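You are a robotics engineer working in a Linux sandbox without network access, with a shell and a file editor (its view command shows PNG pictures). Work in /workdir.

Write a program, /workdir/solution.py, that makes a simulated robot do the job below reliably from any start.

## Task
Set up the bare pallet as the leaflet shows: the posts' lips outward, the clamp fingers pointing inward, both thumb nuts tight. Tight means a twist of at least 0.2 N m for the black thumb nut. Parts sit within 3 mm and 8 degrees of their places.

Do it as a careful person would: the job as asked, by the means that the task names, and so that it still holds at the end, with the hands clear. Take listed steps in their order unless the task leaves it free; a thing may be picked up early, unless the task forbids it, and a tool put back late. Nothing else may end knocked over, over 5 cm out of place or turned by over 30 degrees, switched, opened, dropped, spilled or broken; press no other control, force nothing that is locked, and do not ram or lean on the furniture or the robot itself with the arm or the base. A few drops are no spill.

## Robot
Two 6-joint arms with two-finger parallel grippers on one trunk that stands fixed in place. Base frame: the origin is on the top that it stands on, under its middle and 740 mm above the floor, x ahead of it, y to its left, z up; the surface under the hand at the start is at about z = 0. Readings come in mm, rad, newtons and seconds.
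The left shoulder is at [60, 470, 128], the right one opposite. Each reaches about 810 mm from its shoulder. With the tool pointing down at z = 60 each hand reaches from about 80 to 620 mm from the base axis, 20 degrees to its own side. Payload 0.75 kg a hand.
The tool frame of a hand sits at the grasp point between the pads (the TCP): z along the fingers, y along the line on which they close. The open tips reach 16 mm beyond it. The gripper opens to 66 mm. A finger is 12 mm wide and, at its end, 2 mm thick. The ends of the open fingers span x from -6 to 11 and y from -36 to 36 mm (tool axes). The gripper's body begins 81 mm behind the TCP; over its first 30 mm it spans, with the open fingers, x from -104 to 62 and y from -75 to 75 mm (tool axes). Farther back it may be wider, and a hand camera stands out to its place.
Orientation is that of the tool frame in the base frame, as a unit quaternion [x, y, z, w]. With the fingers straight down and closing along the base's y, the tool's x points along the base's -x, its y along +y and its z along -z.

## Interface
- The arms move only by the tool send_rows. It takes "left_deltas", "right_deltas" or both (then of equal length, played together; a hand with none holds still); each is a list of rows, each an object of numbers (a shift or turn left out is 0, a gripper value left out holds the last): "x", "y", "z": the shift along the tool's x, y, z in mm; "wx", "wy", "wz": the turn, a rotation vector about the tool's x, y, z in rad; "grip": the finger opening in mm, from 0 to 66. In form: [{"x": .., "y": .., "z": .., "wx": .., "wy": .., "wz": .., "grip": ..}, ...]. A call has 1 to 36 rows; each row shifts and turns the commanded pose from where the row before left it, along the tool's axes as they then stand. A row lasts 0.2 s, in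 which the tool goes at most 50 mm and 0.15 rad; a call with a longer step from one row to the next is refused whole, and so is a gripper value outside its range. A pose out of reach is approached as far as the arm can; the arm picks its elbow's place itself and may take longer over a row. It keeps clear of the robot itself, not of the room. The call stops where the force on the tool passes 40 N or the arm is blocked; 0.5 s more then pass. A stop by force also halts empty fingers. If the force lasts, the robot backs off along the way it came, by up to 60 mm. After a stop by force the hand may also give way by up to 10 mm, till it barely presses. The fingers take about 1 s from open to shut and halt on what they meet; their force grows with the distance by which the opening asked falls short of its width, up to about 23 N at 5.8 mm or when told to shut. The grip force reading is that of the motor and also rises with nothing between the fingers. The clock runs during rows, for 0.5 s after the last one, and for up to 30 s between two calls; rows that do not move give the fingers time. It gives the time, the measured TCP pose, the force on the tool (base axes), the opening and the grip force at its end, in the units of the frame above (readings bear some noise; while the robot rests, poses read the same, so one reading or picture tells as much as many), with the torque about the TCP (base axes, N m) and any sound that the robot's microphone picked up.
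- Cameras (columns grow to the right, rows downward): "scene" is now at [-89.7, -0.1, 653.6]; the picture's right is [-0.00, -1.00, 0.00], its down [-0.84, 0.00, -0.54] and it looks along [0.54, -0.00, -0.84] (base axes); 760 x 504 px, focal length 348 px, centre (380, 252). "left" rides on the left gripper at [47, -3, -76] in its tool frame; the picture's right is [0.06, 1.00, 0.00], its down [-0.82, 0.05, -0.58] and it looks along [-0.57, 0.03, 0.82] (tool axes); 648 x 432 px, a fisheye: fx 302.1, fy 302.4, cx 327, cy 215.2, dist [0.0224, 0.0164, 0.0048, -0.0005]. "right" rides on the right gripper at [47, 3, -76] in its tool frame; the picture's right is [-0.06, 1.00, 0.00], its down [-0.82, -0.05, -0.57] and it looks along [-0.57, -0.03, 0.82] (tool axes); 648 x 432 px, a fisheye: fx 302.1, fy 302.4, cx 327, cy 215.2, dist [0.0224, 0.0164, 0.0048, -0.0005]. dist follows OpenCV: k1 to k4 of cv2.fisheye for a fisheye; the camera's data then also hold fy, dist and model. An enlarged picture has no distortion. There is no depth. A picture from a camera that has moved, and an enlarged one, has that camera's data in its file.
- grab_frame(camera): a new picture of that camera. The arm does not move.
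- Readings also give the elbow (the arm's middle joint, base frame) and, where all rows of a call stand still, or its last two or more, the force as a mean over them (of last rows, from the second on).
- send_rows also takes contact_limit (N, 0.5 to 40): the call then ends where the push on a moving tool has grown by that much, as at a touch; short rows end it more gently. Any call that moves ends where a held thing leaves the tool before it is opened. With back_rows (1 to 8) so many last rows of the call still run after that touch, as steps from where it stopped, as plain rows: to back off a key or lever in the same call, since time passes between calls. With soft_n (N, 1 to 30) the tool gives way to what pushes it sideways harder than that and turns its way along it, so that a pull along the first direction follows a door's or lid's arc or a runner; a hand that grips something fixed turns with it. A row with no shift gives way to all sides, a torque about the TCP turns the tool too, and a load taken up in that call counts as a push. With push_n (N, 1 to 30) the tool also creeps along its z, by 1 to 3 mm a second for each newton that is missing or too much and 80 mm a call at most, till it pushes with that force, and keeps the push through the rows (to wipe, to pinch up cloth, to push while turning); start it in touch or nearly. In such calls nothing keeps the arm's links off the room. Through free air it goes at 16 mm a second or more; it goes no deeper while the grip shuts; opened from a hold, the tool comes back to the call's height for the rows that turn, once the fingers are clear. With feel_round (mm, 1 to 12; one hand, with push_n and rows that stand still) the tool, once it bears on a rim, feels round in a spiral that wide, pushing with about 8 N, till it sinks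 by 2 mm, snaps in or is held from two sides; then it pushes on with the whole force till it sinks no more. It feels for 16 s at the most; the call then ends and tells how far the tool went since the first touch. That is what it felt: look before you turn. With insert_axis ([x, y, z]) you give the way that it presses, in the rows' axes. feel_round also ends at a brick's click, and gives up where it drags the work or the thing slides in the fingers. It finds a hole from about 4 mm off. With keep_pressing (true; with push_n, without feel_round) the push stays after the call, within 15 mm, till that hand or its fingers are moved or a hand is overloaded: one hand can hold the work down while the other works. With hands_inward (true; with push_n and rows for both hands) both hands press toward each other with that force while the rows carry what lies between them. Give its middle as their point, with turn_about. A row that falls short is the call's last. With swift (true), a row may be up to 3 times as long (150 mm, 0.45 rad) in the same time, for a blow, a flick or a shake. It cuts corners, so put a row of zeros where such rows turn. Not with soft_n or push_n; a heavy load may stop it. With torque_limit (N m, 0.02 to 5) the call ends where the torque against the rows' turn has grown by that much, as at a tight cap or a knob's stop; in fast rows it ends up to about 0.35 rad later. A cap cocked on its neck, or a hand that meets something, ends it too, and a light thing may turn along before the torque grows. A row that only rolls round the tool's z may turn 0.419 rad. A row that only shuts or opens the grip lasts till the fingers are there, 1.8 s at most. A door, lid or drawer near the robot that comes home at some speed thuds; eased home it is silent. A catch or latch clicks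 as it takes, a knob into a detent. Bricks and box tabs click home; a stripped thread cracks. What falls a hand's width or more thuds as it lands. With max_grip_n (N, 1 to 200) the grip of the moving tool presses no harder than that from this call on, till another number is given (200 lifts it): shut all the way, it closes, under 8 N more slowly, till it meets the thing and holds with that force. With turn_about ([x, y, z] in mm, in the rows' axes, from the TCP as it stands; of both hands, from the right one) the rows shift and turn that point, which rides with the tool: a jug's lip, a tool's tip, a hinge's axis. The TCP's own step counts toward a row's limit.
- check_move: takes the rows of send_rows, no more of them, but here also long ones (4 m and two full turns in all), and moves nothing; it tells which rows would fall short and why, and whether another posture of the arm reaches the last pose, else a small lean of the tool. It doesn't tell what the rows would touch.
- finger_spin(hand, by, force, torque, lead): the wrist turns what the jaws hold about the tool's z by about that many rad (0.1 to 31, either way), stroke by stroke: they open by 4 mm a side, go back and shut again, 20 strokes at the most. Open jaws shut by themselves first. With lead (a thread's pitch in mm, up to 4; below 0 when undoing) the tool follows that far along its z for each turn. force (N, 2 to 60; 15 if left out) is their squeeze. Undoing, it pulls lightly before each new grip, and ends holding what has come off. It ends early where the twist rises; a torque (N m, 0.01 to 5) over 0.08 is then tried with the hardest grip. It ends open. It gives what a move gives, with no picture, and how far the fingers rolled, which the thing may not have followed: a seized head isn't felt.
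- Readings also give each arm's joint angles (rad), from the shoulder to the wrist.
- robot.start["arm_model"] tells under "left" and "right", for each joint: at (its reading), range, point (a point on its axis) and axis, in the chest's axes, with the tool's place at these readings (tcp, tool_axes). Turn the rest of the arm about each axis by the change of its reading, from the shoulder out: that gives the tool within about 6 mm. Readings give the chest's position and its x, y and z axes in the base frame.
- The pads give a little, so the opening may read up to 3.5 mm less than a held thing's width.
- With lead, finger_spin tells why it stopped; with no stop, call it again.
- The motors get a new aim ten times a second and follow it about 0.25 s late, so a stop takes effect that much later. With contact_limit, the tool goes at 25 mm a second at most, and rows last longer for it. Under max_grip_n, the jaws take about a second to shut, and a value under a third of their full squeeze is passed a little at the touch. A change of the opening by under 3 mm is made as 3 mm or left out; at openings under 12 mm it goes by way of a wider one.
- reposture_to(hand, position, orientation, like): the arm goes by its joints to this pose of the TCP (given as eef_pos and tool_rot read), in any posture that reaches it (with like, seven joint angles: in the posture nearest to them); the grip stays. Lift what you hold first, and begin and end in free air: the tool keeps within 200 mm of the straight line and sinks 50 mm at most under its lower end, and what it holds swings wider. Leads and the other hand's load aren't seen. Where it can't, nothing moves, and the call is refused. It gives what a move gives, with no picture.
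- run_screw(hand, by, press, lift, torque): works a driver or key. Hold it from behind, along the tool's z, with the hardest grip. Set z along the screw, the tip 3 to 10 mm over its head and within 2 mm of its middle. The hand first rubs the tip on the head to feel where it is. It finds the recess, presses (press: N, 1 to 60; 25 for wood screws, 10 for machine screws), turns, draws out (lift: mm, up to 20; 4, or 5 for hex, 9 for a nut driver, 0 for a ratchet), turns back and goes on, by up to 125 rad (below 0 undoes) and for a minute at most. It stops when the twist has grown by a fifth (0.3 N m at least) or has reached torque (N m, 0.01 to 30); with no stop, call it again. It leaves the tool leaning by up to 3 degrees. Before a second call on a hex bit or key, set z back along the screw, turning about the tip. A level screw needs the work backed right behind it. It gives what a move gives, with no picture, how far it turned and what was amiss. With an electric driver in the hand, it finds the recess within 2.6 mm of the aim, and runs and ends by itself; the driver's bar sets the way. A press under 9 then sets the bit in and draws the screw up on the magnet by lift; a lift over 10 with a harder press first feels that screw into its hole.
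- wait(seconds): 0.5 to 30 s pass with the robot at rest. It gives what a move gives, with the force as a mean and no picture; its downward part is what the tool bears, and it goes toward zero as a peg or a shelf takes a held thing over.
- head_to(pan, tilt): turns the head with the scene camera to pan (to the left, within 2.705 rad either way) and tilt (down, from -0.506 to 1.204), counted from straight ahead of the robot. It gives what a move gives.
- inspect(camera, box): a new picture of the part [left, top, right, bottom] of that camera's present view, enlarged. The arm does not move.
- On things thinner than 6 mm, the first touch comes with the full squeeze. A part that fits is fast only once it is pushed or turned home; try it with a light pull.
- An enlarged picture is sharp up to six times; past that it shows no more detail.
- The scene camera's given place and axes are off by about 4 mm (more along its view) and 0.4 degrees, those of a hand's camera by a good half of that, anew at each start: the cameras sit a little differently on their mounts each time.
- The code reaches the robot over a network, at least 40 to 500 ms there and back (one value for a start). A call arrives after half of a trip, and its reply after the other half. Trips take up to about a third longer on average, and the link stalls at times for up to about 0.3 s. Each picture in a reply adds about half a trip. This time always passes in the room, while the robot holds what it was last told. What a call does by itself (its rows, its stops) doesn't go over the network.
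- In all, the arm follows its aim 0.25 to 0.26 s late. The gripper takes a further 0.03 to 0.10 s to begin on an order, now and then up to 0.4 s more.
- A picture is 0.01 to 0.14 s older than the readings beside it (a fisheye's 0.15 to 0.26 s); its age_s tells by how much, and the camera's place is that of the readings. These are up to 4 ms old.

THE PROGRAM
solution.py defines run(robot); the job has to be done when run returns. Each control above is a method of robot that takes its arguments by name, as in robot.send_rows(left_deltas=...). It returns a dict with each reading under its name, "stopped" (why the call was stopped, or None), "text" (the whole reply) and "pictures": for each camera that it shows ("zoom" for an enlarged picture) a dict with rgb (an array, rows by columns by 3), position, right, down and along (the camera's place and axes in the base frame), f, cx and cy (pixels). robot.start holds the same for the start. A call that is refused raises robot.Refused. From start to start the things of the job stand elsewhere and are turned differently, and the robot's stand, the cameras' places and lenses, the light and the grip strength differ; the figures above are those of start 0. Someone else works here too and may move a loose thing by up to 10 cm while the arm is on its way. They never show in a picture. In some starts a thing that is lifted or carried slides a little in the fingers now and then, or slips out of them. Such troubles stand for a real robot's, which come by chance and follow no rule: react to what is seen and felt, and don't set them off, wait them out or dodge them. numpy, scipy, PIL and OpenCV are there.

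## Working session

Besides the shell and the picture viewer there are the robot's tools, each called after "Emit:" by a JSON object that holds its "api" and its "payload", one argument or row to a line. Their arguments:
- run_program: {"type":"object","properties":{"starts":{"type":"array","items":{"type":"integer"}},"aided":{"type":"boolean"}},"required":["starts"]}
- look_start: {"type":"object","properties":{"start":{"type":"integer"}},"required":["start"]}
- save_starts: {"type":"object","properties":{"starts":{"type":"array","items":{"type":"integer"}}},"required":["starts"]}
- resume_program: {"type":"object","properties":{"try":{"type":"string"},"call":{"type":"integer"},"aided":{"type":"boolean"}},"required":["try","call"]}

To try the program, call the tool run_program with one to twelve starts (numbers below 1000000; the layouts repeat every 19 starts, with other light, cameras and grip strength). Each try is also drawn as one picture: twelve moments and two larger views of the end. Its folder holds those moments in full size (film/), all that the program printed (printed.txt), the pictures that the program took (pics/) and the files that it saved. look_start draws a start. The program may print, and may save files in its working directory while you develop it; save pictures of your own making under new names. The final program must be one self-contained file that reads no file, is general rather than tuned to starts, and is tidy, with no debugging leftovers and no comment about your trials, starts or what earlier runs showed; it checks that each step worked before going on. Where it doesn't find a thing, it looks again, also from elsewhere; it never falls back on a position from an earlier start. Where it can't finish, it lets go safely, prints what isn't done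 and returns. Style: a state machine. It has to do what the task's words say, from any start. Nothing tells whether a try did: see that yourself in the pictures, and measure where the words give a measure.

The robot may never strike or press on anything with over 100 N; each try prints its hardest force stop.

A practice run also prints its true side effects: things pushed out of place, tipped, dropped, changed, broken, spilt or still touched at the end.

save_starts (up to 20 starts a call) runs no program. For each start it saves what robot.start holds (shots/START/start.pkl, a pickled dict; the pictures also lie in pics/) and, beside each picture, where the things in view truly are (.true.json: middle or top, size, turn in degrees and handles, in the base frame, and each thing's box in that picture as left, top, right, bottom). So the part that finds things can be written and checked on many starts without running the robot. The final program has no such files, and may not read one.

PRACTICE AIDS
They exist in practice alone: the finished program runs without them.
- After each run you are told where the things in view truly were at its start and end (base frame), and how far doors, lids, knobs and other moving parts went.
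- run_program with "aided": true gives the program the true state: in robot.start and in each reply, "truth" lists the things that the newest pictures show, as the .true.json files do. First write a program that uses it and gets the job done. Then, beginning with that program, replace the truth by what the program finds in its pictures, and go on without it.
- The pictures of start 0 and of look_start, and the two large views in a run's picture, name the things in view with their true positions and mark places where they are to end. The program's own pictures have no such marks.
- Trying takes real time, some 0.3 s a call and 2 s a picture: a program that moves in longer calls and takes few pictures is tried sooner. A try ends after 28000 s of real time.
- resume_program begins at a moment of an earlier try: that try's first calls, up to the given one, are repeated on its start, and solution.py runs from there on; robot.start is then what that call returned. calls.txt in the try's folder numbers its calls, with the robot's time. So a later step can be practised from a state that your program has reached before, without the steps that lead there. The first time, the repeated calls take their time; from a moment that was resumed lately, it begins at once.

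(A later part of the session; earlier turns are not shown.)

```bash
cd /workdir; cat src/p4_survey.py
```

```text
# ------------------------------------------------------------------ what stands where on the bench

BENCH_LEVEL = 128.0               # the brightness to which the bare bench is scaled in a survey
BENCH_NEAR, BENCH_SIDE = -40.0, 520.0        # so far the bench reaches at least
BENCH_WIDTH = 1300.0
MAST = Shape([drum(62, 0, 15, 'black'), box(-42, 42, -42, 42, 0, 60, 'black', 50),
              *(box(-24 - z / 3, 35 - z / 3, -25, 25, z, z + 25, 'black', 50) for z in range(0, 400, 25))])
ARM_BASE = Shape([drum(112, 0, 22, 'black'), drum(80, 0, 125, 'black'), box(-200, 0, -80, 80, 0, 100, 'black', 50)])


@dataclass(eq=False)
class Thing:
    kind: Kind
    pose: np.ndarray
    seat: np.ndarray = None       # the place in the pallet's frame that it has been fitted to
    held: np.ndarray = None       # its pose in the hand's frame, while it is gripped
    tight: bool = False

    @property
    def middle(self):
        return apply(self.pose, self.kind.shape.middle)


def resting(kind, down, turn=0.0, place=(0, 0, 0)):
    """The pose in which that direction of the kind points down, with its middle over the place."""
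    R = rot_z(turn) @ (rot_x(math.pi) if down[2] > 0.99 else rot(unit(np.cross(down, -UP)) * angle_between(down, -UP)))
    middle, lowest = R @ kind.shape.middle, -(kind.shape.corners @ down).max()
    return pose(R, np.subtract(place, [middle[0], middle[1], lowest]))


def turns_of(kind, down, step):
    """The turns about the vertical that differ for a thing that rests so."""
    if kind.round and abs(down[2]) > 0.5:
        return [0.0]
    return np.arange(0, math.pi / 2 if kind is BLOCK else 2 * math.pi, step)


class Spots:
    """Where a view shows each colour that the parts are spotted by. Also sets the view's white balance."""

    def __init__(self, view):
        self.view, self.step = view, max(1, round(1.5 * view.scale(view.at_height(view.size / 2, 0)[0])))
        small = view.image[::self.step, ::self.step]
        rows, columns = np.indices(small.shape[:2]) * self.step
        self.ground = view.at_height(np.c_[columns.ravel(), rows.ravel()], 0).reshape(small.shape)
        self.ahead = (self.ground[..., 0] > BENCH_NEAR) & ~self.covered(view.blockers)
        self.inside = self.ahead & (abs(self.ground[..., 1]) < BENCH_SIDE)
        bench = self.inside & (self.ground[..., 0] < 650)
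        level = np.median(small[bench], 0)
        r, g, b = np.moveaxis(small / level, 2, 0) / self.lighting((small / level).mean(2), bench)
        view.image *= (BENCH_LEVEL / level).astype(np.float32)
        grey = (r + g + b) / 3
        around = cv2.medianBlur(np.clip(100 * grey, 1, 255).astype(np.uint8), 41) / 100
        self.masks = {'blue': (b > 1.8 * r) & (b > 1.3 * g) & (b > 0.3), 'green': (g > 1.5 * r) & (g > 1.3 * b) & (g > 0.25),
                      'red': (r > 2 * g) & (r > 2 * b) & (r > 0.4), 'brass': (r > 2 * b) & (g > 1.6 * b) & (r < 2 * g) & (r > 0.25)}
        neutral = np.maximum(r, b) < 1.3 * np.minimum(r, b)
        self.masks.update(slate=neutral & (abs(grey - 0.58) < 0.11), white=neutral & (grey > 1.27),
                          plain=neutral & (abs(grey / around - 1) > 0.17))
        self.masks.update(black=neutral & (grey < 0.52), metal=neutral & (grey > 0.42))
        self.bare = neutral & (abs(grey - 0.95) < 0.27)

    def lighting(self, grey, bench):
        """How the brightness of the bare bench varies over the picture, as a smooth surface."""
        x, y = self.ground[..., 0].clip(BENCH_NEAR, 750) / 500, self.ground[..., 1].clip(-BENCH_SIDE - 100, BENCH_SIDE + 100) / 500
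        terms = np.stack([x ** 0, x, y, x * x, x * y, y * y], -1)
        A, b = terms[bench][::13], np.log(grey[bench][::13].clip(0.01))
        factors = np.zeros(6)
        for tolerance in np.geomspace(0.3, 0.08, 12):
            weight = np.exp(-0.5 * ((b - A @ factors) / tolerance) ** 2)
            factors = np.linalg.solve(A.T @ (A * weight[:, None]) + np.eye(6), A.T @ (weight * b))
        return np.exp(terms @ factors).clip(0.6, 1.6)

    def changed_since(self, earlier):
        """The pixels that differ from an earlier view from the same place."""
        points = self.ground.reshape(-1, 3)
        now, then = (view.colours(view.project(points).reshape(*self.inside.shape, 2)) for view in (self.view, earlier))
        return (abs(now - then) > 0.08 * (now + then)).any(2)

    def covered(self, items, grow=3):
        """The pixels that the (shape, pose) pairs cover."""
        mask = np.zeros(self.ground.shape[:2], np.uint8)
        for shape, T in items:
            for solid in shape.solids:
                corners = (self.view.project(apply(T, solid.corners)) / self.step).clip(-5000, 5000)
                cv2.fillConvexPoly(mask, cv2.convexHull(np.rint(corners).astype(np.int32)), 1)
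        return cv2.dilate(mask, np.ones((2 * grow + 1,) * 2, np.uint8)) > 0

    def agreement(self, shape, T):
        """The share of the shape's picture that has its material's colour, for the worst material."""
        outlines = [np.rint(self.view.project(apply(T, s.corners)) / self.step).astype(np.int32) for s in shape.solids]
        low = np.maximum(np.vstack(outlines).min(0), 0)
        high = np.minimum(np.vstack(outlines).max(0) + 1, self.inside.shape[::-1])
        if (high <= low).any():
            return 0.0
        materials = sorted({solid.material for solid in shape.solids})
        labels = np.zeros((high - low)[::-1], np.uint8)
        for k in np.argsort([-norm(apply(T, solid.middle) - self.view.eye) for solid in shape.solids]):
            cv2.fillConvexPoly(labels, cv2.convexHull(outlines[k] - low), 1 + materials.index(shape.solids[k].material))
        shares = []
        for k, material in enumerate(materials):
            core = cv2.erode((labels == k + 1).astype(np.uint8), np.ones((3, 3), np.uint8), borderValue=0) > 0
            shares.append((self.masks[material][low[1]:high[1], low[0]:high[0]][core].sum() + 5) / (core.sum() + 5))
        return min(shares)

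    def strongest(self, mask, size):
        """The pixel round which the mask is densest, over about 'size' mm, and how dense it is there."""
        density = cv2.GaussianBlur(mask.astype(np.float32), (0, 0), size / 1.6)
        _, most, _, where = cv2.minMaxLoc(density)
        return np.array(where) * float(self.step), most

    def bareness(self, axis, places, within):
        """The share of bare bench in strips across that axis."""
        along, bare = self.ground[within, axis], self.bare[within]
        return np.array([bare[strip].sum() / max(strip.sum(), 1) for strip in (abs(along - place) < 5 for place in places)])

    def patches(self, cue, smallest, within=True):
        """The ground points under each patch of that colour."""
        count, labels, stats, _ = cv2.connectedComponentsWithStats((self.masks[cue] & self.inside & within).astype(np.uint8))
        return [self.ground[labels == k] for k in range(1, count) if stats[k, cv2.CC_STAT_AREA] > smallest]


class Bench:
    """What is known of the bench. The pallet, as first seen from the head, fixes the frame."""

    def __init__(self, shoulders):
        self.robot = [(MAST, np.eye(4))] + [(ARM_BASE, pose(None, (*s[:2], 0))) for s in shoulders]
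        self.pallet = self.head_camera = self.leaflet = self.first_view = None
        self.wall, self.sides = 900.0, [-BENCH_SIDE, BENCH_SIDE]
        self.things = []
        self.refuted = []         # things that a closer look did not bear out

    def fixtures(self):
        return self.robot + ([] if self.leaflet is None else [(LEAFLET, self.leaflet)])

    def others(self, but=None):
        return [(PALLET, self.pallet)] + [(t.kind.shape, t.pose) for t in self.things if t is not but and t.held is None]

    def missing(self, kind):
        return (len(kind.seats) or 2) - sum(t.kind is kind for t in self.things)

    def floor_under(self, point):
        """The height of what would bear a thing at that point."""
        bearers = [(PALLET, self.pallet, PALLET_TOP)]
        bearers += [(BLOCK.shape, t.pose, BLOCK_TOP) for t in self.things if t.kind is BLOCK]
        return max([top for shape, T, top in bearers if shape.solids[0].distance(apply(inv(T), [[*point[:2], 10]]))[0] < 0] + [0.0])

    # ---- from the head

    def survey(self, view):
        """Brings all up to date from a view of the whole bench. Tells whether the pallet showed."""
        if self.head_camera is not None:
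            view.pose = self.head_camera
        if not self.find_pallet(view, Spots(view)):
            return False
        spots = Spots(view)
        self.find_edges_of_bench(spots)
        self.find_leaflet(spots)
        for thing in [t for t in self.things if t.seat is None and t.held is None]:
            if self.presence(view, thing) < 0.5:
                self.things.remove(thing)
        self.first_view = self.first_view or view
        known, changed = len(self.things), spots.changed_since(self.first_view)
        self.search(spots, changed)
        fallen = [thing for thing in self.things[known:-1] if thing.pose[2, 2] < 0.9]
        if fallen:                # they may only have seemed so, being half hidden by what was found later
            self.things = [thing for thing in self.things if thing not in fallen]
            self.search(spots, changed)
        return True

    def presence(self, view, thing):
        """How clearly the view shows the thing where it is thought to be."""
        near = spread([0.5 * DEG, 0.5 * DEG, 3 * DEG], [3, 3, 0.5])
        return merit(fit_shape(thing.kind.shape, [view], thing.pose, near, others=self.others(thing)))

    def find_pallet(self, view, spots):
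        others = self.others()[1:]
        for guess in self.pallet_guesses(view, spots):
            on_bench = spread([0.001 * DEG, 0.001 * DEG, 3 * DEG], [10, 10, 0.01])
            start = search_shape(PALLET, view, guess, on_bench, 20, np.linspace(-2, 2, 5) * DEG, others).pose
            fit = fit_shape(PALLET, [view], guess, on_bench, start, others, reach=8)
            if self.head_camera is None:
                seen = fit_shape(PALLET, [view], fit.pose, spread(0.5 * DEG, 4), pivot=view.eye, reach=8)
                if seen.share > 0.7:
                    view.pose = self.head_camera = fit.pose @ inv(seen.pose) @ view.pose
                    fit.share = seen.share
            if fit.share > 0.7:
                for thing in self.things:
                    thing.pose = thing.pose if thing.seat is None else fit.pose @ inv(self.pallet) @ thing.pose
                self.pallet = fit.pose
                return True
        return False

    def pallet_guesses(self, view, spots):
        if self.pallet is not None:
            yield self.pallet
        for patch in sorted(spots.patches('white', 4000), key=lambda points: points[:, 0].mean()):
            top = view.eye + (patch - view.eye) * (1 - PALLET_TOP / view.eye[2])
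            middle, sides, angle = cv2.minAreaRect(top[:, :2].astype(np.float32))
            for turn in (0, 180):
                R = rot_z((angle + turn + 90 * (sides[1] > sides[0])) * DEG)
                yield pose(R, np.r_[middle, PALLET_TOP] - R[:, 0] * PALLET.middle[0])

    def find_edges_of_bench(self, spots):
        """Finds the wall behind the bench, and where its sides are."""
        places = np.arange(self.pallet[0, 3] + 150, 1000, 5.0)
        self.wall = places[spots.bareness(0, places, spots.inside) < 0.15].min(initial=1000)
        places, x = np.arange(BENCH_SIDE, BENCH_WIDTH - BENCH_SIDE, 5.0), spots.ground[..., 0]
        left, right = (spots.bareness(1, side, (x > 200) & (x < self.wall - 30)) for side in (places, places - BENCH_WIDTH))
        self.sides = places[np.cumsum(left - right).argmax()] - np.array([BENCH_WIDTH, 0])

    def find_leaflet(self, spots):
        """Fits the leaflet, which stands behind the pallet, to a white patch there."""
        x = spots.ground[..., 0]
        behind = ~spots.covered([(PALLET, self.pallet)]) & (x > self.pallet[0, 3]) & (x < self.wall)
        upright = spread([0.1 * DEG, 2 * DEG, 5 * DEG], [20, 20, 0.5])
        for patch in sorted(spots.patches('white', 250, behind), key=len, reverse=True)[:3]:
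            front = np.percentile(patch[:, 0], 3)
            foot = patch[patch[:, 0] < front + 60, 1]
            guess = pose(rot_y(-LEAFLET_SLOPE), (front - 5, (foot.min() + foot.max()) / 2, 0))
            fit = search_shape(LEAFLET, spots.view, guess, upright, 45, np.linspace(-12, 12, 13) * DEG, self.others(), guess[:3, 3])
            if DEBUG is not None: DEBUG.append(('leaflet', fit))  #DBG
            if fit.share > 0.6:
                self.leaflet = fit.pose
                return

    # ---- from any camera

    def search(self, spots, changed=False):
        """Looks for the missing things. Grey parts come last: where the picture has changed, on the bench, anywhere."""
        x, y = spots.ground[..., 0], spots.ground[..., 1]
        free = spots.ahead & (x < self.wall - 15) & (y > self.sides[0] + 10) & (y < self.sides[1] - 10)
        free &= ~spots.covered(self.fixtures(), 2)
        self.search_for(spots, 'slate', free & ~spots.covered(self.others()), 25, 0.5)
        for colour in COLOURS:
            self.search_for(spots, colour, free, 5, 0.15)
        self.search_for(spots, 'plain', free & changed, 10, 0.12)
        self.search_for(spots, 'plain', free & ~spots.covered(self.others()), 5, 0.15)
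        self.search_for(spots, 'plain', free, 8, 0.45)

    def search_for(self, spots, cue, within, size, least):
        """Tries to identify a thing wherever the cue is at least so dense over 'size' mm."""
        kinds = [kind for kind in (BLOCK, *PARTS) if kind.cue == cue]
        mask = spots.masks[cue] & within & ~spots.covered([item for item in self.others()[1:] if item[0] is not BLOCK.shape])
        for _ in range(40):
            pixel, density = spots.strongest(mask, size)
            if density < least or not any(map(self.missing, kinds)):
                return
            thing = self.identify(spots, kinds, pixel)
            if thing and self.missing(thing.kind) and self.has_room_for(thing):
                self.things.append(thing)
                mask &= ~spots.covered([(thing.kind.shape, thing.pose)])
            cv2.circle(mask.view(np.uint8), tuple(int(p / spots.step) for p in pixel), size + 2, 0, -1)

    def has_room_for(self, thing):
        """Whether the thing would be on the bench, and not inside another."""
        points = apply(thing.pose, (thing.kind.shape.corners + thing.kind.shape.middle) / 2)
        overlap = any(shape.distance(apply(inv(T), points)).min() < -2 for shape, T in self.others()[1:] if shape is not BLOCK.shape)
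        return self.sides[0] < thing.middle[1] < self.sides[1] and not overlap

    def poses_at(self, view, kind, pixel):
        """The poses in which a thing of that kind could rest with its middle at the pixel."""
        for floor in (0.0, BLOCK_TOP, PALLET_TOP)[:1 if kind is BLOCK else 3]:
            sunk = [(-UP, floor + kind.foot[2])] if floor and kind.foot[2] else []      # with its peg in a hole
            for down, foot in [(down, floor) for down in kind.rests] + sunk:
                place = view.at_height(pixel, apply(resting(kind, down), kind.shape.middle)[2] + foot)[0]
                at_seat = any(norm((self.pallet @ seat)[:2, 3] - place[:2]) < 12 for seat in kind.seats)
                if kind is BLOCK or self.floor_under(place) == floor and (foot == floor or floor == BLOCK_TOP or at_seat):
                    for turn in turns_of(kind, down, (6 if kind is BLOCK else 15) * DEG):
                        yield resting(kind, down, turn, (*place[:2], foot))

    def refutations(self, thing):
        """How often a closer look has not borne out a thing like this one."""
        return sum(other.kind is thing.kind and norm((other.middle - thing.middle) * [1, 1, 4]) < 20
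                   and other.pose[:3, 2] @ thing.pose[:3, 2] > 0.8 for other in self.refuted)

    def identify(self, spots, kinds, pixel):
        """The thing of one of these kinds that best explains the picture round the pixel, if any does."""
        view = spots.view
        place = view.at_height(pixel, 20)[0]
        others = [(shape, T) for shape, T in self.others() if norm(apply(T, shape.middle) - place) < shape.radius + 110]
        loose, fits = spread([1 * DEG, 1 * DEG, 15 * DEG], [20, 20, 0.7]), []
        for kind in kinds:
            reach, trials = view.scale(place) * (30 if kind in (BLOCK, SLEEVE) else 16), []
            for T in self.poses_at(view, kind, pixel):
                edges = visible_edges(kind.shape, T, view, others)
                shift, score = best_shift(view, T, edges, reach)
                trials.append((score * len(edges) / (len(edges) + 15), T, edges, shift))
            for score, T, edges, shift in sorted(trials, key=lambda trial: -trial[0])[:6]:
                if score > 0.15:
                    start = slid(view, T, edges, shift, apply(T, kind.shape.middle), loose)
                    fit = fit_shape(kind.shape, [view], T, loose, start, others)
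                    shown = (fit.total + fit.faint_total) / len(visible_edges(kind.shape, fit.pose, view) or [1])
                    worth = merit(fit) * min(1, shown / 0.6) * min(1, spots.agreement(kind.shape, fit.pose) / 0.8)
                    thing = Thing(kind, fit.pose)
                    fits.append((worth * (1 if T[2, 2] > 0.9 else 0.96) * 0.82 ** self.refutations(thing), thing, fit))
        best, thing, fit = max(fits, key=lambda found: found[0], default=(0, None, None))
        if DEBUG is not None: DEBUG.append((pixel, fits))  #DBG
        return thing if best > 0.63 else None
DEBUG = None  #DBG
```

```bash
cd /workdir; cat src/p5_plan.py
```

```text
# ------------------------------------------------------------------ choosing grasps and places

FINGER_ROOM = ((2, 0.5), (2, 1.4), (4, 1.4), (7, 1.4))      # grades of room: sideways, and underneath
BODY_ROOM = ((2, 3), (7, 9), (11, 9), (16, 9))
ROOM_COST = np.array([np.inf, 25.0, 9.0, 3.0, 0.0])         # for none, one, ... of these grades
TRAVEL_HEIGHT = 130.0             # of the lowest point of hand and load
RISE = 48.0                       # by which open fingers come clear of any part
LOOK_HEIGHT = 22.0                # over the mouth of a hole, from where the pallet is first sighted
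STEEPEST = 56 * DEG
STAGE_COST = 8.0
CAMERA_SIGHT = unit(np.array([-43.0, 0.0, 85.0]))           # from a hand's camera to its pads, in the tool frame


def grid(*ranges):
    """Points that fill a box; each range is (from, to, count)."""
    return np.stack(np.meshgrid(*(np.linspace(*r) for r in ranges)), -1).reshape(-1, len(ranges))


def finger_points(opening):
    """Points along the long edges and the outer faces of the gripper's fingers."""
    points = []
    for solid in fingers(opening).solids:
        back, front = solid.corners[:4], solid.corners[4:]
        count = 7 if front[0, 2] > 0 else 4
        for share in np.linspace(0, 1, count):
            section = back + share * (front - back)
            points += [section, (section + np.roll(section, 1, 0)) / 2]
    return np.vstack(points)


HAND_BODY = np.vstack([grid((-30, 30, 5), (-76, 76, 11), (-115, -81, 2)), grid((-104, -40, 5), (-30, 30, 5), (-150, -81, 3)),
                       grid((34, 64, 3), (-22, 22, 4), (-110, -66, 3)), grid((-45, 45, 3), (-45, 45, 3), (-250, -170, 3))])


def end_on(grasp):
    """Up to 1 as the hand's camera looks along the part's axis, so that its length and lean hardly show."""
    return max(1 - angle_between(grasp[:3, :3] @ CAMERA_SIGHT, -UP) / (22 * DEG), 0)


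@functools.lru_cache(maxsize=None)
def grasps_of(kind, grip):
    """Hand poses in the kind's frame, and what each costs. Those in one row differ only by a spin of a round part."""
    rows, costs, closed = [], [], finger_points(grip.width + 2)
    for point, (depth, cost), tilt in itertools.product(grip.points, ((7, 0.0), (3, 3.0)), np.arange(72) * 5 * DEG):
        hands = [pose(rot_x(grip.roll) @ rot_z(heading + grip.skew) @ rot_y(math.pi + tilt), point)
                 @ pose(None, (-PAD_MIDDLE, 0, depth - TIP)) for heading in kind.headings or np.arange(24) * 15 * DEG]
        for row in [hands] if kind.round else [[hand] for hand in hands]:
            if kind.shape.distance(apply(row[0], closed)).min() > 0:
                rows.append(row)
                costs.append(cost + 6 * end_on(row[0]))
    return np.array(rows), np.array(costs)


class Relief:
    """The heights of all that stands on the bench, as a map."""
    CELL, CORNER, CELLS = 2.0, np.array([-260.0, -760.0]), (620, 760)

    def __init__(self, bench, but=None):
        items = bench.fixtures() + bench.others(but)
        heights = np.zeros(self.CELLS, np.float32)
        for corners in sorted((apply(T, s.corners) for shape, T in items for s in shape.solids), key=lambda c: c[:, 2].max()):
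            cells = np.rint((corners[:, :2] - self.CORNER)[:, ::-1] / self.CELL * 16).astype(np.int32)
            cv2.fillConvexPoly(heights, cv2.convexHull(cells), float(corners[:, 2].max()), shift=4)
        heights[int((bench.wall - 15 - self.CORNER[0]) / self.CELL):] = 2000
        self.heights, self._widened = heights, {}

    def widened(self, margin):
        if margin not in self._widened:
            size = 2 * round(margin / self.CELL) + 1
            self._widened[margin] = cv2.dilate(self.heights, cv2.getStructuringElement(cv2.MORPH_ELLIPSE, (size, size)))
        return self._widened[margin]

    def cells(self, points):
        cells = np.rint((points[..., :2] - self.CORNER) / self.CELL).astype(int).clip(0, np.subtract(self.CELLS, 1))
        return cells[..., 0], cells[..., 1]

    def room(self, hands, points, grades):
        """For each hand pose, how many of the grades of room its points have."""
        points = points @ np.swapaxes(hands[:, :3, :3], 1, 2) + hands[:, None, :3, 3]
        cells = self.cells(points)
        return sum((self.widened(sideways)[cells] + under < points[..., 2]).all(1) for sideways, under in grades)

    def hand_room(self, hands, opening):
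        return np.minimum(self.room(hands, finger_points(opening), FINGER_ROOM), self.room(hands, HAND_BODY, BODY_ROOM))


def strain(q):
    """What a posture costs: much near the ends of the joints' ranges, and no end beyond them."""
    slack = np.minimum(q - JOINTS_LOW, JOINTS_HIGH - q)
    cost = 3 * (np.maximum(1 - slack / 0.3, 0) ** 2).sum(-1) + 0.5 * q[..., 3] ** 2 + 0.03 * q[..., 5] ** 2
    cost += 9 * np.maximum(1 - slack[..., 2] / 0.55, 0) ** 2         # a stretched arm moves coarsely
    return np.where((slack > 0).all(-1) & (slack[..., 5] > 0.15), cost, np.inf)


def within_range(q):
    """The joints, with the wrist bent no farther than it goes."""
    return np.r_[q[:4], min(q[4], JOINTS_HIGH[4]), q[5]]


def pointing_down(place, heading=0.0, lean=0.0):
    """A hand pose that faces that heading, with its fingers leaning forward by so much."""
    return pose(rot_z(heading) @ rot_y(math.pi - lean), place)


def parking(arm):
    return pointing_down((*(arm.shoulder[:2] + [270, 0]), 220))


def hand_costs(arm, hands, relief, opening, rise=RISE, roll=0.0):
    """What each hand pose costs, from where the hand has to rise straight up by so much."""
    cost = np.full(len(hands), np.inf)
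    keep = np.flatnonzero((-hands[:, 2, 2] > math.cos(STEEPEST)) & (abs(hands[:, 2, 1]) < math.sin(24 * DEG + roll / 4)))
    for height in (0.0, rise):
        if len(keep):
            extra = strain(arm.joints_for(shifted(hands[keep], UP * height)))
            cost[keep] = np.maximum(cost[keep], extra) if height else extra
            keep = keep[np.isfinite(extra)]
    if len(keep):
        hands = hands[keep]
        cost[keep] += ROOM_COST[relief.hand_room(hands, opening)]
        cost[keep] += (np.arccos(-hands[:, 2, 2].clip(-1, 1)) / (25 * DEG)) ** 2 + 40 * hands[:, 2, 1] ** 2
    return cost


def best_shove(arms, bench, thing):
    """The cheapest (cost, arm, hand pose, shift) by which closed fingers can push the part into the open."""
    corners = apply(thing.pose, thing.kind.shape.corners)
    foot = np.r_[thing.middle[:2], corners[:, 2].min() + 4]
    core = foot + (corners - foot) * [0.7, 0.7, 0]
    before, around, options = Relief(bench), Relief(bench, but=thing), [(np.inf, None, None, None)]
    for heading, arm in itertools.product(np.arange(24) * 15 * DEG, arms):
        way = rot_z(heading)[:, 0]
        behind = ((corners - foot) @ way).min()
        hands = np.array([pointing_down(foot + way * (behind - gap) + UP * abs(lean) / 15, heading + turn, lean * DEG)
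                          for gap in (12, 22) for turn in SQUARE for lean in range(-45, 46, 15)])
        hands = hands @ pose(None, (-PAD_MIDDLE, 0, -TIP))
        cost = hand_costs(arm, hands, before, 0)
        for length in range(15, 121, 15):
            if (around.heights[around.cells(core + way * (length - 10))] > foot[2]).any():
                break
            cost = np.maximum(cost, hand_costs(arm, shifted(hands, way * length), around, 0))
            end = foot + way * (length - 12)
            crowding = sum(around.widened(radius)[around.cells(end)] > foot[2] for radius in (16, 26, 36, 52))
            if length > 30:
                total = cost.min() + 12 * crowding + norm(end - BENCH_MIDDLE) / 12 + length / 30
                options.append((total, arm, hands[cost.argmin()], way * length))
    return min(options, key=lambda option: option[0])


def route(arm, T, relief, opening, load=None):
    """Joints that take the hand up, across and down to T, clear of all. 'load' is points in the hand's frame."""
    points = np.vstack([finger_points(opening), HAND_BODY] + ([] if load is None else [load]))
    for extra, via in ((0, []), (50, []), (100, []), (50, [arm.joints_for(parking(arm))])):
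        rises = [max(TRAVEL_HEIGHT + extra - apply(hand, points)[:, 2].min(), 0) for hand in (arm.pose, T)]
        up, down = ([within_range(arm.joints_for(arm.raised(hand, height) if height else hand))
                     for height in np.linspace(0, rise, 2 + int(rise / 24))] for hand, rise in zip((arm.pose, T), rises))
        stops = [up[-1], *via, down[-1]]
        across = [q for a, b in zip(stops, stops[1:]) for q in arm.joint_line(a, b, 42)]
        if relief.room(np.array([arm.pose_at(q) for q in across]), points, [(7, 15)]).all():
            return up[1:] + across + down[-2::-1]
    raise NoWay('there is no clear way for the hand')


@dataclass
class Place:
    """Where a part can be put, and what it will still cost to seat it from there."""
    pose: np.ndarray
    seat: np.ndarray = None
    further: float = 0.0


class Planner:
    """Chooses how one loose part gets to a free seat: at once, or by way of a new grip on the bench."""

    def __init__(self, arms, bench, thing, grip, gap):
        self.arms, self.bench, self.thing, self.kind = arms, bench, thing, thing.kind
        self.grip, self.gap, self.opening = grip, gap, min(WIDE_OPEN, grip.width + 2 * gap)
        self.relief = Relief(bench, but=thing)
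        self.grasps, self.grasp_costs = grasps_of(self.kind, grip)
        self.seats = [Place(bench.pallet @ seat, seat) for seat in self.kind.seats
                      if not any(other.seat is seat for other in bench.things)]

    def costs(self, arm, grasps, T, rise, seating=False):
        """What each grasp costs with the part at T, from where it has to rise straight up by so much."""
        hands = (T @ grasps).reshape(-1, 4, 4)
        cost = hand_costs(arm, hands, self.relief, self.opening, rise, self.grip.roll)
        if seating:
            keep = np.isfinite(cost)
            cost[keep] += 4 * np.maximum(1 - self.marks_in_sight(arm, hands[keep]) / 20, 0)
        return cost.reshape(grasps.shape[:2])

    def opening_at(self, hand):
        """The widest opening that leaves the fingers as much room there as the planned one."""
        room = [self.relief.hand_room(hand[None], opening)[0] for opening in (self.opening + 12, self.opening)]
        return min(WIDE_OPEN, self.opening + 12 * (room[0] >= room[1]))

    def marks_in_sight(self, arm, hands):
        cameras = hands @ arm.mount
        marks = apply(self.bench.pallet, PALLET.marks[::7, :3]) - UP * self.kind.entry
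        x, y, z = np.moveaxis((marks - cameras[:, None, :3, 3]) @ cameras[:, :3, :3], 2, 0)
        return ((abs(x) < 1.3 * z) & (abs(y) < 0.75 * z) & (z < 260)).sum(1)

    def place_costs(self, arm, grasps, place):
        seating = place.seat is not None
        return self.costs(arm, grasps, place.pose, max(RISE, seating * (self.kind.entry + LOOK_HEIGHT)), seating)

    def spots(self):
        """Bare spots on the bench, those first that both arms reach best."""
        spots = grid((100, 620, 27), (-440, 440, 45))
        cells = self.relief.cells(spots)
        crowding = sum(self.relief.widened(radius)[cells] > 0 for radius in (52, 66))
        rank = np.max([norm(spots - arm.shoulder[:2], axis=1) for arm in self.arms], 0) + 40 * crowding
        rank[self.relief.widened(40)[cells] > 0] = np.inf
        chosen = []
        for spot in spots[np.argsort(rank)[:np.isfinite(rank).sum()]]:
            if len(chosen) < 14 and all(norm(spot - other) > 35 + 3 * len(chosen) for other in chosen):
                chosen.append(spot)
        return chosen

    def stages_for(self, down, onward, extra):
        """Places where the part rests that way, given what each row of grasps costs each arm from there on."""
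        stages = []
        for spot in self.spots:
            for turn in turns_of(self.kind, down, 30 * DEG):
                T = resting(self.kind, down, turn, (*spot, 0))
                further = min(self.cheapest(arm, T, rest + self.grasp_costs) for arm, rest in zip(self.arms, onward))
                stages.append(Place(T, None, STAGE_COST + extra + min(further, 60.0)))
        return sorted(stages, key=lambda place: place.further)

    def cheapest(self, arm, T, rest):
        rows = np.isfinite(rest)
        return (self.costs(arm, self.grasps[rows], T, RISE).min(1) + rest[rows]).min(initial=np.inf)

    def onward(self, places):
        """For each arm, what it costs each row of grasps to finish by way of one of the places."""
        return [np.min([self.place_costs(arm, self.grasps, place).min(1) + place.further for place in places], 0)
                for arm in self.arms]

    def stands(self):
        """Places on the bench where the part can stand for a new grip."""
        return self.stages_for(-UP, self.onward(self.seats), self.kind.wobble)

    def beds(self):
        """Places on the bench where a part that is not upright can lie, and be got at better."""
        upward = self.thing.pose[2, :3]
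        if upward[2] > 0.7:
            return []
        if self.grip.roll:        # let go at such a slant, it falls flat
            return [Place(resting(self.kind, unit(Y + side * UP), turn, (*spot, 0)), None, 3 * STAGE_COST)
                    for spot in self.spots for side in (-1, 1) for turn in turns_of(self.kind, Y, 30 * DEG)]
        rests = sorted(self.kind.rests, key=lambda down: upward @ down)
        side = next(down for down in rests if not down[2])
        on_head = [Place(resting(self.kind, rests[0], 0, (*spot, 0)), None, 100.0) for spot in self.spots if upward[2] < -0.7]
        return self.stages_for(side, self.onward(self.seats + self.stands[:24:3]), 4.0) + on_head

    def best_place(self, arm, grasps, spent, seat=True):
        """The cheapest (cost, row of grasps, spin, place), given what each row has cost so far."""
        best, rows = (np.inf, 0, 0, None), np.flatnonzero(np.isfinite(spent))
        for places, least in (('seats', 0), ('stands', STAGE_COST), ('beds', 2 * STAGE_COST))[not seat:]:
            for place in getattr(self, places) if spent.min() + least < best[0] else ():
                if spent.min() + place.further < best[0]:
                    total = self.place_costs(arm, grasps[rows], place) + spent[rows, None] + place.further
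                    row, spin = np.unravel_index(total.argmin(), total.shape)
                    best = min(best, (total[row, spin], rows[row], spin, place), key=lambda option: option[0])
        return best

    def pick(self, shunned):
        """The cheapest (cost, arm, grasp) by which to take the part. Hand poses like shunned ones cost more."""
        options = []
        for arm in self.arms:
            here = self.costs(arm, self.grasps, self.thing.pose, RISE)
            for other, hand in shunned:
                if other is arm:
                    alike = np.einsum('rsij,ij->rs', (self.thing.pose @ self.grasps)[..., :3, :3], hand[:3, :3])
                    here += 1 + 4 * np.maximum(alike - 2, 0)
            cost, row, _, _ = self.best_place(arm, self.grasps, here.min(1) + self.grasp_costs)
            options.append((cost, arm, self.grasps[row, here[row].argmin()]))
        return min(options, key=lambda option: option[0])

    def put(self, arm, held, seat=True):
        """The cheapest place for the part as it is held (its pose in the hand's frame), or None."""
        spins = [pose(rot_z(turn)) for turn in (np.arange(24) * 15 * DEG if self.kind.round else [0.0])]
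        _, _, spin, place = self.best_place(arm, np.array([[S @ inv(held) for S in spins]]), np.zeros(1), seat)
        return place and Place(place.pose @ spins[spin], place.seat)
```

```bash
cd /workdir; sed -n 1,300p src/p6_job.py
```

```text
# ------------------------------------------------------------------ the job

MOST_SETBACKS = 16                # for one step of the leaflet
FINGER_GAPS = ((11, 0), (5, 12))  # between each open finger and the part, and what that costs
THREAD_LENGTH, THREAD_PITCH = 7.5, 1.25       # by which a nut runs down, in all and in one turn
NUT_GRIP_HEIGHT, NUT_OPENING = 13.0, 44.0
STROKE = 2.7                      # the last joint rolls between minus and plus this
SNUG, TIGHT_ENOUGH, TIGHT = 0.15, 0.28, 0.40  # N m beyond the wrist's own friction


class State(Enum):
    PREPARE = auto()
    SURVEY = auto()
    SEARCH = auto()
    PLAN = auto()
    SHOVE = auto()
    APPROACH = auto()
    GRIP = auto()
    CARRY = auto()
    SET_DOWN = auto()
    ALIGN = auto()
    INSERT = auto()
    RELEASE = auto()
    REACH_NUT = auto()
    RUN_DOWN = auto()
    TIGHTEN = auto()
    VERIFY = auto()
    RECOVER = auto()
    GIVE_UP = auto()
    DONE = auto()


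def misfit(kind, T, goal):
    """How far a part at T is from the goal: sideways at its foot, upward, and in angle."""
    off = apply(T, kind.foot) - apply(goal, kind.foot)
    angle = angle_between(T[:3, 2], goal[:3, 2]) if kind.round else norm(rotvec(T[:3, :3] @ goal[:3, :3].T))
    return norm(off[:2]), off[2], angle


def lookalikes(kind, T):
    """T, and the poses that could be taken for it from afar: spun about the part's axis, or end for end."""
    flips = [np.eye(4)]
    if kind is NUT or abs(T[2, 2]) < 0.7 and kind not in (SLEEVE, CLAMP):
        flips.append(displaced(np.eye(4), np.r_[math.pi, 0, 0, 0, 0, 0], kind.shape.middle))
    return [T @ flip @ pose(rot_z(turn)) for flip in flips for turn in (SQUARE if kind.headings is SQUARE else [0])]


class Job:
    """The state machine. Each state is a method that does one step, checks it and names the next state."""

    def __init__(self, robot):
        self.rig = Rig(robot)
        self.bench = Bench([arm.shoulder for arm in self.rig.arms])
        self.calibrated = []
        self.setbacks = collections.Counter()
        self.fumbles = self.retries = 0                   # troubles and fresh tries since the last grip
        self.shunned = collections.defaultdict(list)      # hand poses that have been tried, by kind
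        self.arm = self.rig.arms[0]                       # the arm at work,
        self.thing = None                                 # the part that it works on,
        self.planner = self.grasp = self.place = None     # and the plan for that part

    def run(self, state=State.PREPARE):
        while state is not State.DONE:
            trace('==', state.name, self.arm.name, self.thing and self.thing.kind.name, job=(self, state))  #DBG
            try:
                state = getattr(self, state.name.lower())()
            except Exception as trouble:
                if not isinstance(trouble, Trouble): HALT(trouble)  #DBG
                print(f'{state.name.lower()}: {trouble}')
                trace('TROUBLE', trouble)  #DBG
                self.setbacks[self.step] += 1
                state = (State.DONE if state is State.GIVE_UP else
                         State.GIVE_UP if self.setbacks[self.step] > MOST_SETBACKS else State.RECOVER)
        left = [kind.name for kind in PARTS if self.unfinished(kind)]
        print('Not done: ' + ', '.join(left) if left else 'The pallet is set up.')

    def unfinished(self, kind):
        done = [t for t in self.bench.things if t.kind is kind and t.seat is not None and (t.tight or kind is not NUT)]
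        return len(done) < len(kind.seats)

    @property
    def step(self):
        """The kind of part that the leaflet calls for next."""
        return next(filter(self.unfinished, PARTS), None)

    @property
    def held(self):
        return None if self.thing is None else self.thing.held

    # ---- helpers

    def travel(self, arm, T, opening=None, dither=0.0):
        loaded = self.held is not None and arm is self.arm
        load, opening = (apply(self.held, self.thing.kind.shape.corners), None) if loaded else (None, opening)
        arm.follow(route(arm, T, Relief(self.bench), arm.opening if opening is None else opening, load), dither, opening)
        if norm(arm.pose[:3, 3] - T[:3, 3]) > 30:
            raise Trouble(f'the {arm.name} hand did not get where it was sent')

    def park(self, but=None):
        for arm in self.rig.arms:
            if arm is not but and norm(arm.pose[:3, 3] - parking(arm)[:3, 3]) > 30:
                self.travel(arm, parking(arm), WIDE_OPEN)

    def picture_of(self, T, doubt):
        """An enlarged picture from the hand, of the present part if it is within 'doubt' mm of T."""
        shape = self.thing.kind.shape
        return self.arm.look(apply(T, shape.middle), 2.3 * shape.radius + 2 * doubt)

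    def sight(self, view, guesses, covariance, doubt, least=0.38):
        """Fits the present part in the view, starting from each guess. Returns its pose, or None."""
        shape, others = self.thing.kind.shape, self.bench.others(self.thing)
        reach = doubt * view.scale(apply(guesses[0], shape.middle))
        upright_round = self.thing.kind.round and abs(guesses[0][2, 2]) > 0.9
        turns = (0.0,) if upright_round else np.linspace(-1, 1, 3) * covariance[2, 2] ** 0.5
        fits = [search_shape(shape, view, T, covariance, reach, turns, others) for T in guesses]
        fits = [fit_shape(shape, [view], T, covariance, fit.pose, others, reach=8) for T, fit in zip(guesses, fits)]
        fit = max(fits, key=lambda fit: merit(fit) + 0.03 * (fit is fits[0]))
        trace('sight', ' '.join('%.2f' % merit(f) for f in fits), d6(guesses[0], fit.pose), view=view, shape=self.thing.kind.name, T=fit.pose, others=others, guess=guesses[0])  #DBG
        return fit.pose if merit(fit) > least else None

    def has_lost_grip(self):
        return self.arm.opening < self.planner.grip.width - 5

    def sight_held(self, doubt):
        """Checks that the part is still in the fingers, and measures how it sits there."""
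        arm, thing = self.arm, self.thing
        if self.has_lost_grip():
            raise Trouble(f'the {thing.kind.name} is not in the fingers')
        for doubt in (doubt, 16):
            view = self.picture_of(arm.pose @ thing.held, doubt)
            fit = fit_held(thing.kind.shape, view, arm.pose, thing.held, self.bench.others(thing), 9 * view.scale(arm.pose[:3, 3]))
            trace('sight', '%.2f' % merit(fit), d6(thing.held, inv(arm.pose) @ fit.pose), view=view, shape=thing.kind.name, T=fit.pose, others=self.bench.others(thing), guess=arm.pose @ thing.held)  #DBG
            if merit(fit) > 0.38:
                thing.held = inv(arm.pose) @ fit.pose
                return
        raise Unseen(f'the {thing.kind.name} does not show in the fingers')

    def sight_pallet(self):
        """Measures where the hand is over the pallet."""
        view = self.arm.look()
        part = self.thing.pose if self.held is None else self.arm.pose @ self.held
        others = self.bench.others(self.thing)[1:] + [(self.thing.kind.shape, part)]
        before = self.arm.pose  #DBG
        seen = self.arm.calibrate(view, self.bench.pallet, others)
        trace('pallet', seen, d6(before, self.arm.pose), view=view, shape='pallet', T=self.bench.pallet, others=others)  #DBG
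        if not seen:
            raise Trouble('the pallet does not show where it should be')

    def let_go(self, dither=0.0):
        arm = self.arm
        arm.relax()
        arm.set_grip(self.planner.opening)
        self.thing.held, across = None, arm.pose[:3, 1]
        arm.glide(shifted(arm.pose, RISE * unit(UP - across * across[2])), 10, dither)

    # ---- getting to know the bench

    def prepare(self):
        """Clears the head's view, finds the pallet, and calibrates each arm over it."""
        if self.bench.pallet is None:
            self.find_pallet()
        else:
            self.survey()
        for arm in self.rig.arms:
            if arm not in self.calibrated:
                self.arm = arm
                self.park()
                self.calibrate(arm)
                self.calibrated.append(arm)
        return State.SURVEY

    def find_pallet(self):
        for arm in self.rig.arms:
            arm.glide(parking(arm), 35, grip=WIDE_OPEN)
        for pan, tilt in ((0.0, 1.08), (0.0, 0.95), (0.3, 1.05), (-0.3, 1.05)):
            self.rig.call('head_to', pan=pan, tilt=tilt)
            self.rig.call('wait', seconds=0.5)
            if self.bench.survey(self.rig.panorama()):
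                return
        raise Trouble('the pallet does not show')

    def calibrate(self, arm):
        middle = apply(self.bench.pallet, PALLET.middle)[:2]
        outward = math.atan2(*(middle - arm.shoulder[:2])[::-1])
        tips, views = arm.find_fingertips(), 0
        for turn, lean in ((0, 0), (80, 0), (-80, 0), (0, 25), (45, 10), (-45, 10)):
            if views < 4:
                heading = outward + turn * DEG
                place = np.r_[middle, 170] - rot_z(heading)[:, 0] * (80 + 2 * lean)
                self.travel(arm, arm.raised(pointing_down(place, heading, lean * DEG), 0))
                tips = tips or arm.find_fingertips()
                view = arm.look()
                before = arm.pose  #DBG
                views += arm.calibrate(view, self.bench.pallet, self.bench.others()[1:])
                trace('cal', tips, views, d6(before, arm.pose), view=view, shape='pallet', T=self.bench.pallet, others=self.bench.others()[1:])  #DBG
        if not tips or views < 3:
            raise Trouble(f'the {arm.name} arm could not be calibrated')

    def survey(self):
        self.park()
        view = self.rig.panorama()
        seen = self.bench.survey(view)
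        trace('survey', seen, self.bench.pallet[:2, 3], '%.2f' % (math.atan2(self.bench.pallet[1, 0], self.bench.pallet[0, 0]) / DEG), 'missing', [k.name for k in (BLOCK, *PARTS) if self.bench.missing(k)], things=[(t.kind.name, t.pose) for t in self.bench.things])  #DBG
        if not seen:
            raise Trouble('the pallet does not show')
        return State.PLAN

    def search(self):
        """Looks for a part that the survey missed: more closely from the head, then from both hands."""
        kind = self.step
        self.park()
        self.bench.survey(self.rig.panorama(fine=True))
        for arm in self.rig.arms:
            for distance, heading in ((400, -72), (440, -55), (440, -30), (420, -5), (230, -50), (540, -45)):
                if self.bench.missing(kind):
                    self.arm, heading = arm, heading * DEG * arm.side
                    self.park(but=arm)
                    place = np.r_[arm.shoulder[:2], 200] + rot_z(heading)[:, 0] * distance
                    with contextlib.suppress(NoWay):
                        self.travel(arm, arm.raised(pointing_down(place, heading, -10 * DEG), 0))
                    view = arm.look()
                    self.bench.search(Spots(view))
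                    trace('handsearch', self.bench.missing(kind), view=view, shape='pallet', T=self.bench.pallet, others=self.bench.others()[1:])  #DBG
        if self.bench.missing(kind):
            self.bench.refuted.clear()
            self.setbacks[kind] += 4
            raise Trouble(f'a {kind.name} is nowhere to be seen')
        return State.PLAN

    def plan(self):
        """Chooses the next part, the arm and the grasp."""
        kind = self.step
        if kind is None:
            return State.VERIFY
        if self.held is not None:
            self.planner = Planner(self.rig.arms, self.bench, self.thing, self.planner.grip, self.planner.gap)
            return State.CARRY
        things = [thing for thing in self.bench.things if thing.kind is kind]
        for self.thing in things:
            if kind is NUT and self.thing.seat is not None and not self.thing.tight:
                return State.REACH_NUT
        loose = [thing for thing in things if thing.seat is None]
        if not loose:
            return State.SEARCH
        least, self.thing = np.inf, loose[0]
        for grip, (gap, extra), thing in itertools.product(kind.grips, FINGER_GAPS, loose):
            if not grip.cost + extra or grip.cost + extra + 15 < least:
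                planner = Planner(self.rig.arms, self.bench, thing, grip, gap)
                cost, arm, grasp = planner.pick(self.shunned[kind])
                if cost + grip.cost + extra < least:
                    least = cost + grip.cost + extra
                    self.thing, self.planner, self.arm, self.grasp = thing, planner, arm, grasp
        if np.isfinite(least): trace('plan', kind.name, self.thing.pose[:3, 3], 'up %.2f' % self.thing.pose[2, 2], self.arm.name, 'cost %.1f' % least, 'tilt %.0f' % (math.acos(min(1, -(self.thing.pose @ self.grasp)[2, 2])) / DEG), self.planner.gap, self.planner.grip.points, self.planner.grip.skew)  #DBG
        return State.APPROACH if np.isfinite(least) else State.SHOVE

    # ---- taking a part

    def shove(self):
        """Pushes a part that the fingers cannot get round into the open."""
        thing = self.thing
        cost, arm, hand, shift = best_shove(self.rig.arms, self.bench, thing)
        try:
            if not np.isfinite(cost):
                self.bench.refuted.append(thing)
                raise Trouble(f'no hand can get at the {thing.kind.name}')
            trace('shove', thing.kind.name, thing.middle, arm.name, '%.1f' % cost, hand[:3, 3], hand[:3, 2], shift)  #DBG
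            self.arm = arm
            self.park(but=arm)
            self.travel(arm, arm.raised(hand, RISE), 0.0, dither=2)
            arm.glide(hand, 8, dither=2)
            arm.glide(shifted(hand, shift), 4, contact_limit=15)
            arm.glide(arm.raised(shifted(arm.pose, -6 * unit(shift)), RISE), 8)
        finally:
            self.bench.things.remove(thing)
        self.setbacks[thing.kind] += 2
        return State.SURVEY

    def approach(self):
        """Looks at the part from above it, then lowers the open fingers round it."""
        arm, thing, kind = self.arm, self.thing, self.thing.kind
        self.park(but=arm)
        hand = thing.pose @ self.grasp
        self.shunned[kind].append((arm, hand))
        self.travel(arm, arm.raised(hand, max(RISE, 102 - hand[2, 3])), self.planner.opening_at(hand), dither=2)
        view = self.picture_of(thing.pose, 14)
        T = self.sight(view, lookalikes(kind, thing.pose), spread([1 * DEG, 1 * DEG, 5 * DEG], [8, 8, 1.5]), 14)
        if T is None:
            self.bench.things.remove(thing)
            self.bench.refuted.append(thing)
            raise Trouble(f'the {kind.name} is not where it was seen')
        change, thing.pose = twist_between(thing.pose, T, thing.middle), T
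        if norm(change[:3]) > 15 * DEG or norm(change[3:]) > 9:
            self.setbacks[kind] += 1
            self.shunned[kind].pop()
            return State.PLAN
        above = arm.straight_line(arm.joints, lifted(T @ self.grasp, RISE - 8), 16)
        arm.follow(above + arm.straight_line(above[-1], T @ self.grasp, 10), dither=2)
        for _ in range(4):
            T = self.sight(self.picture_of(thing.pose, 6), [thing.pose], spread([1 * DEG, 1 * DEG, 2 * DEG], [3, 3, 1.5]), 6)
            if T is None:
```

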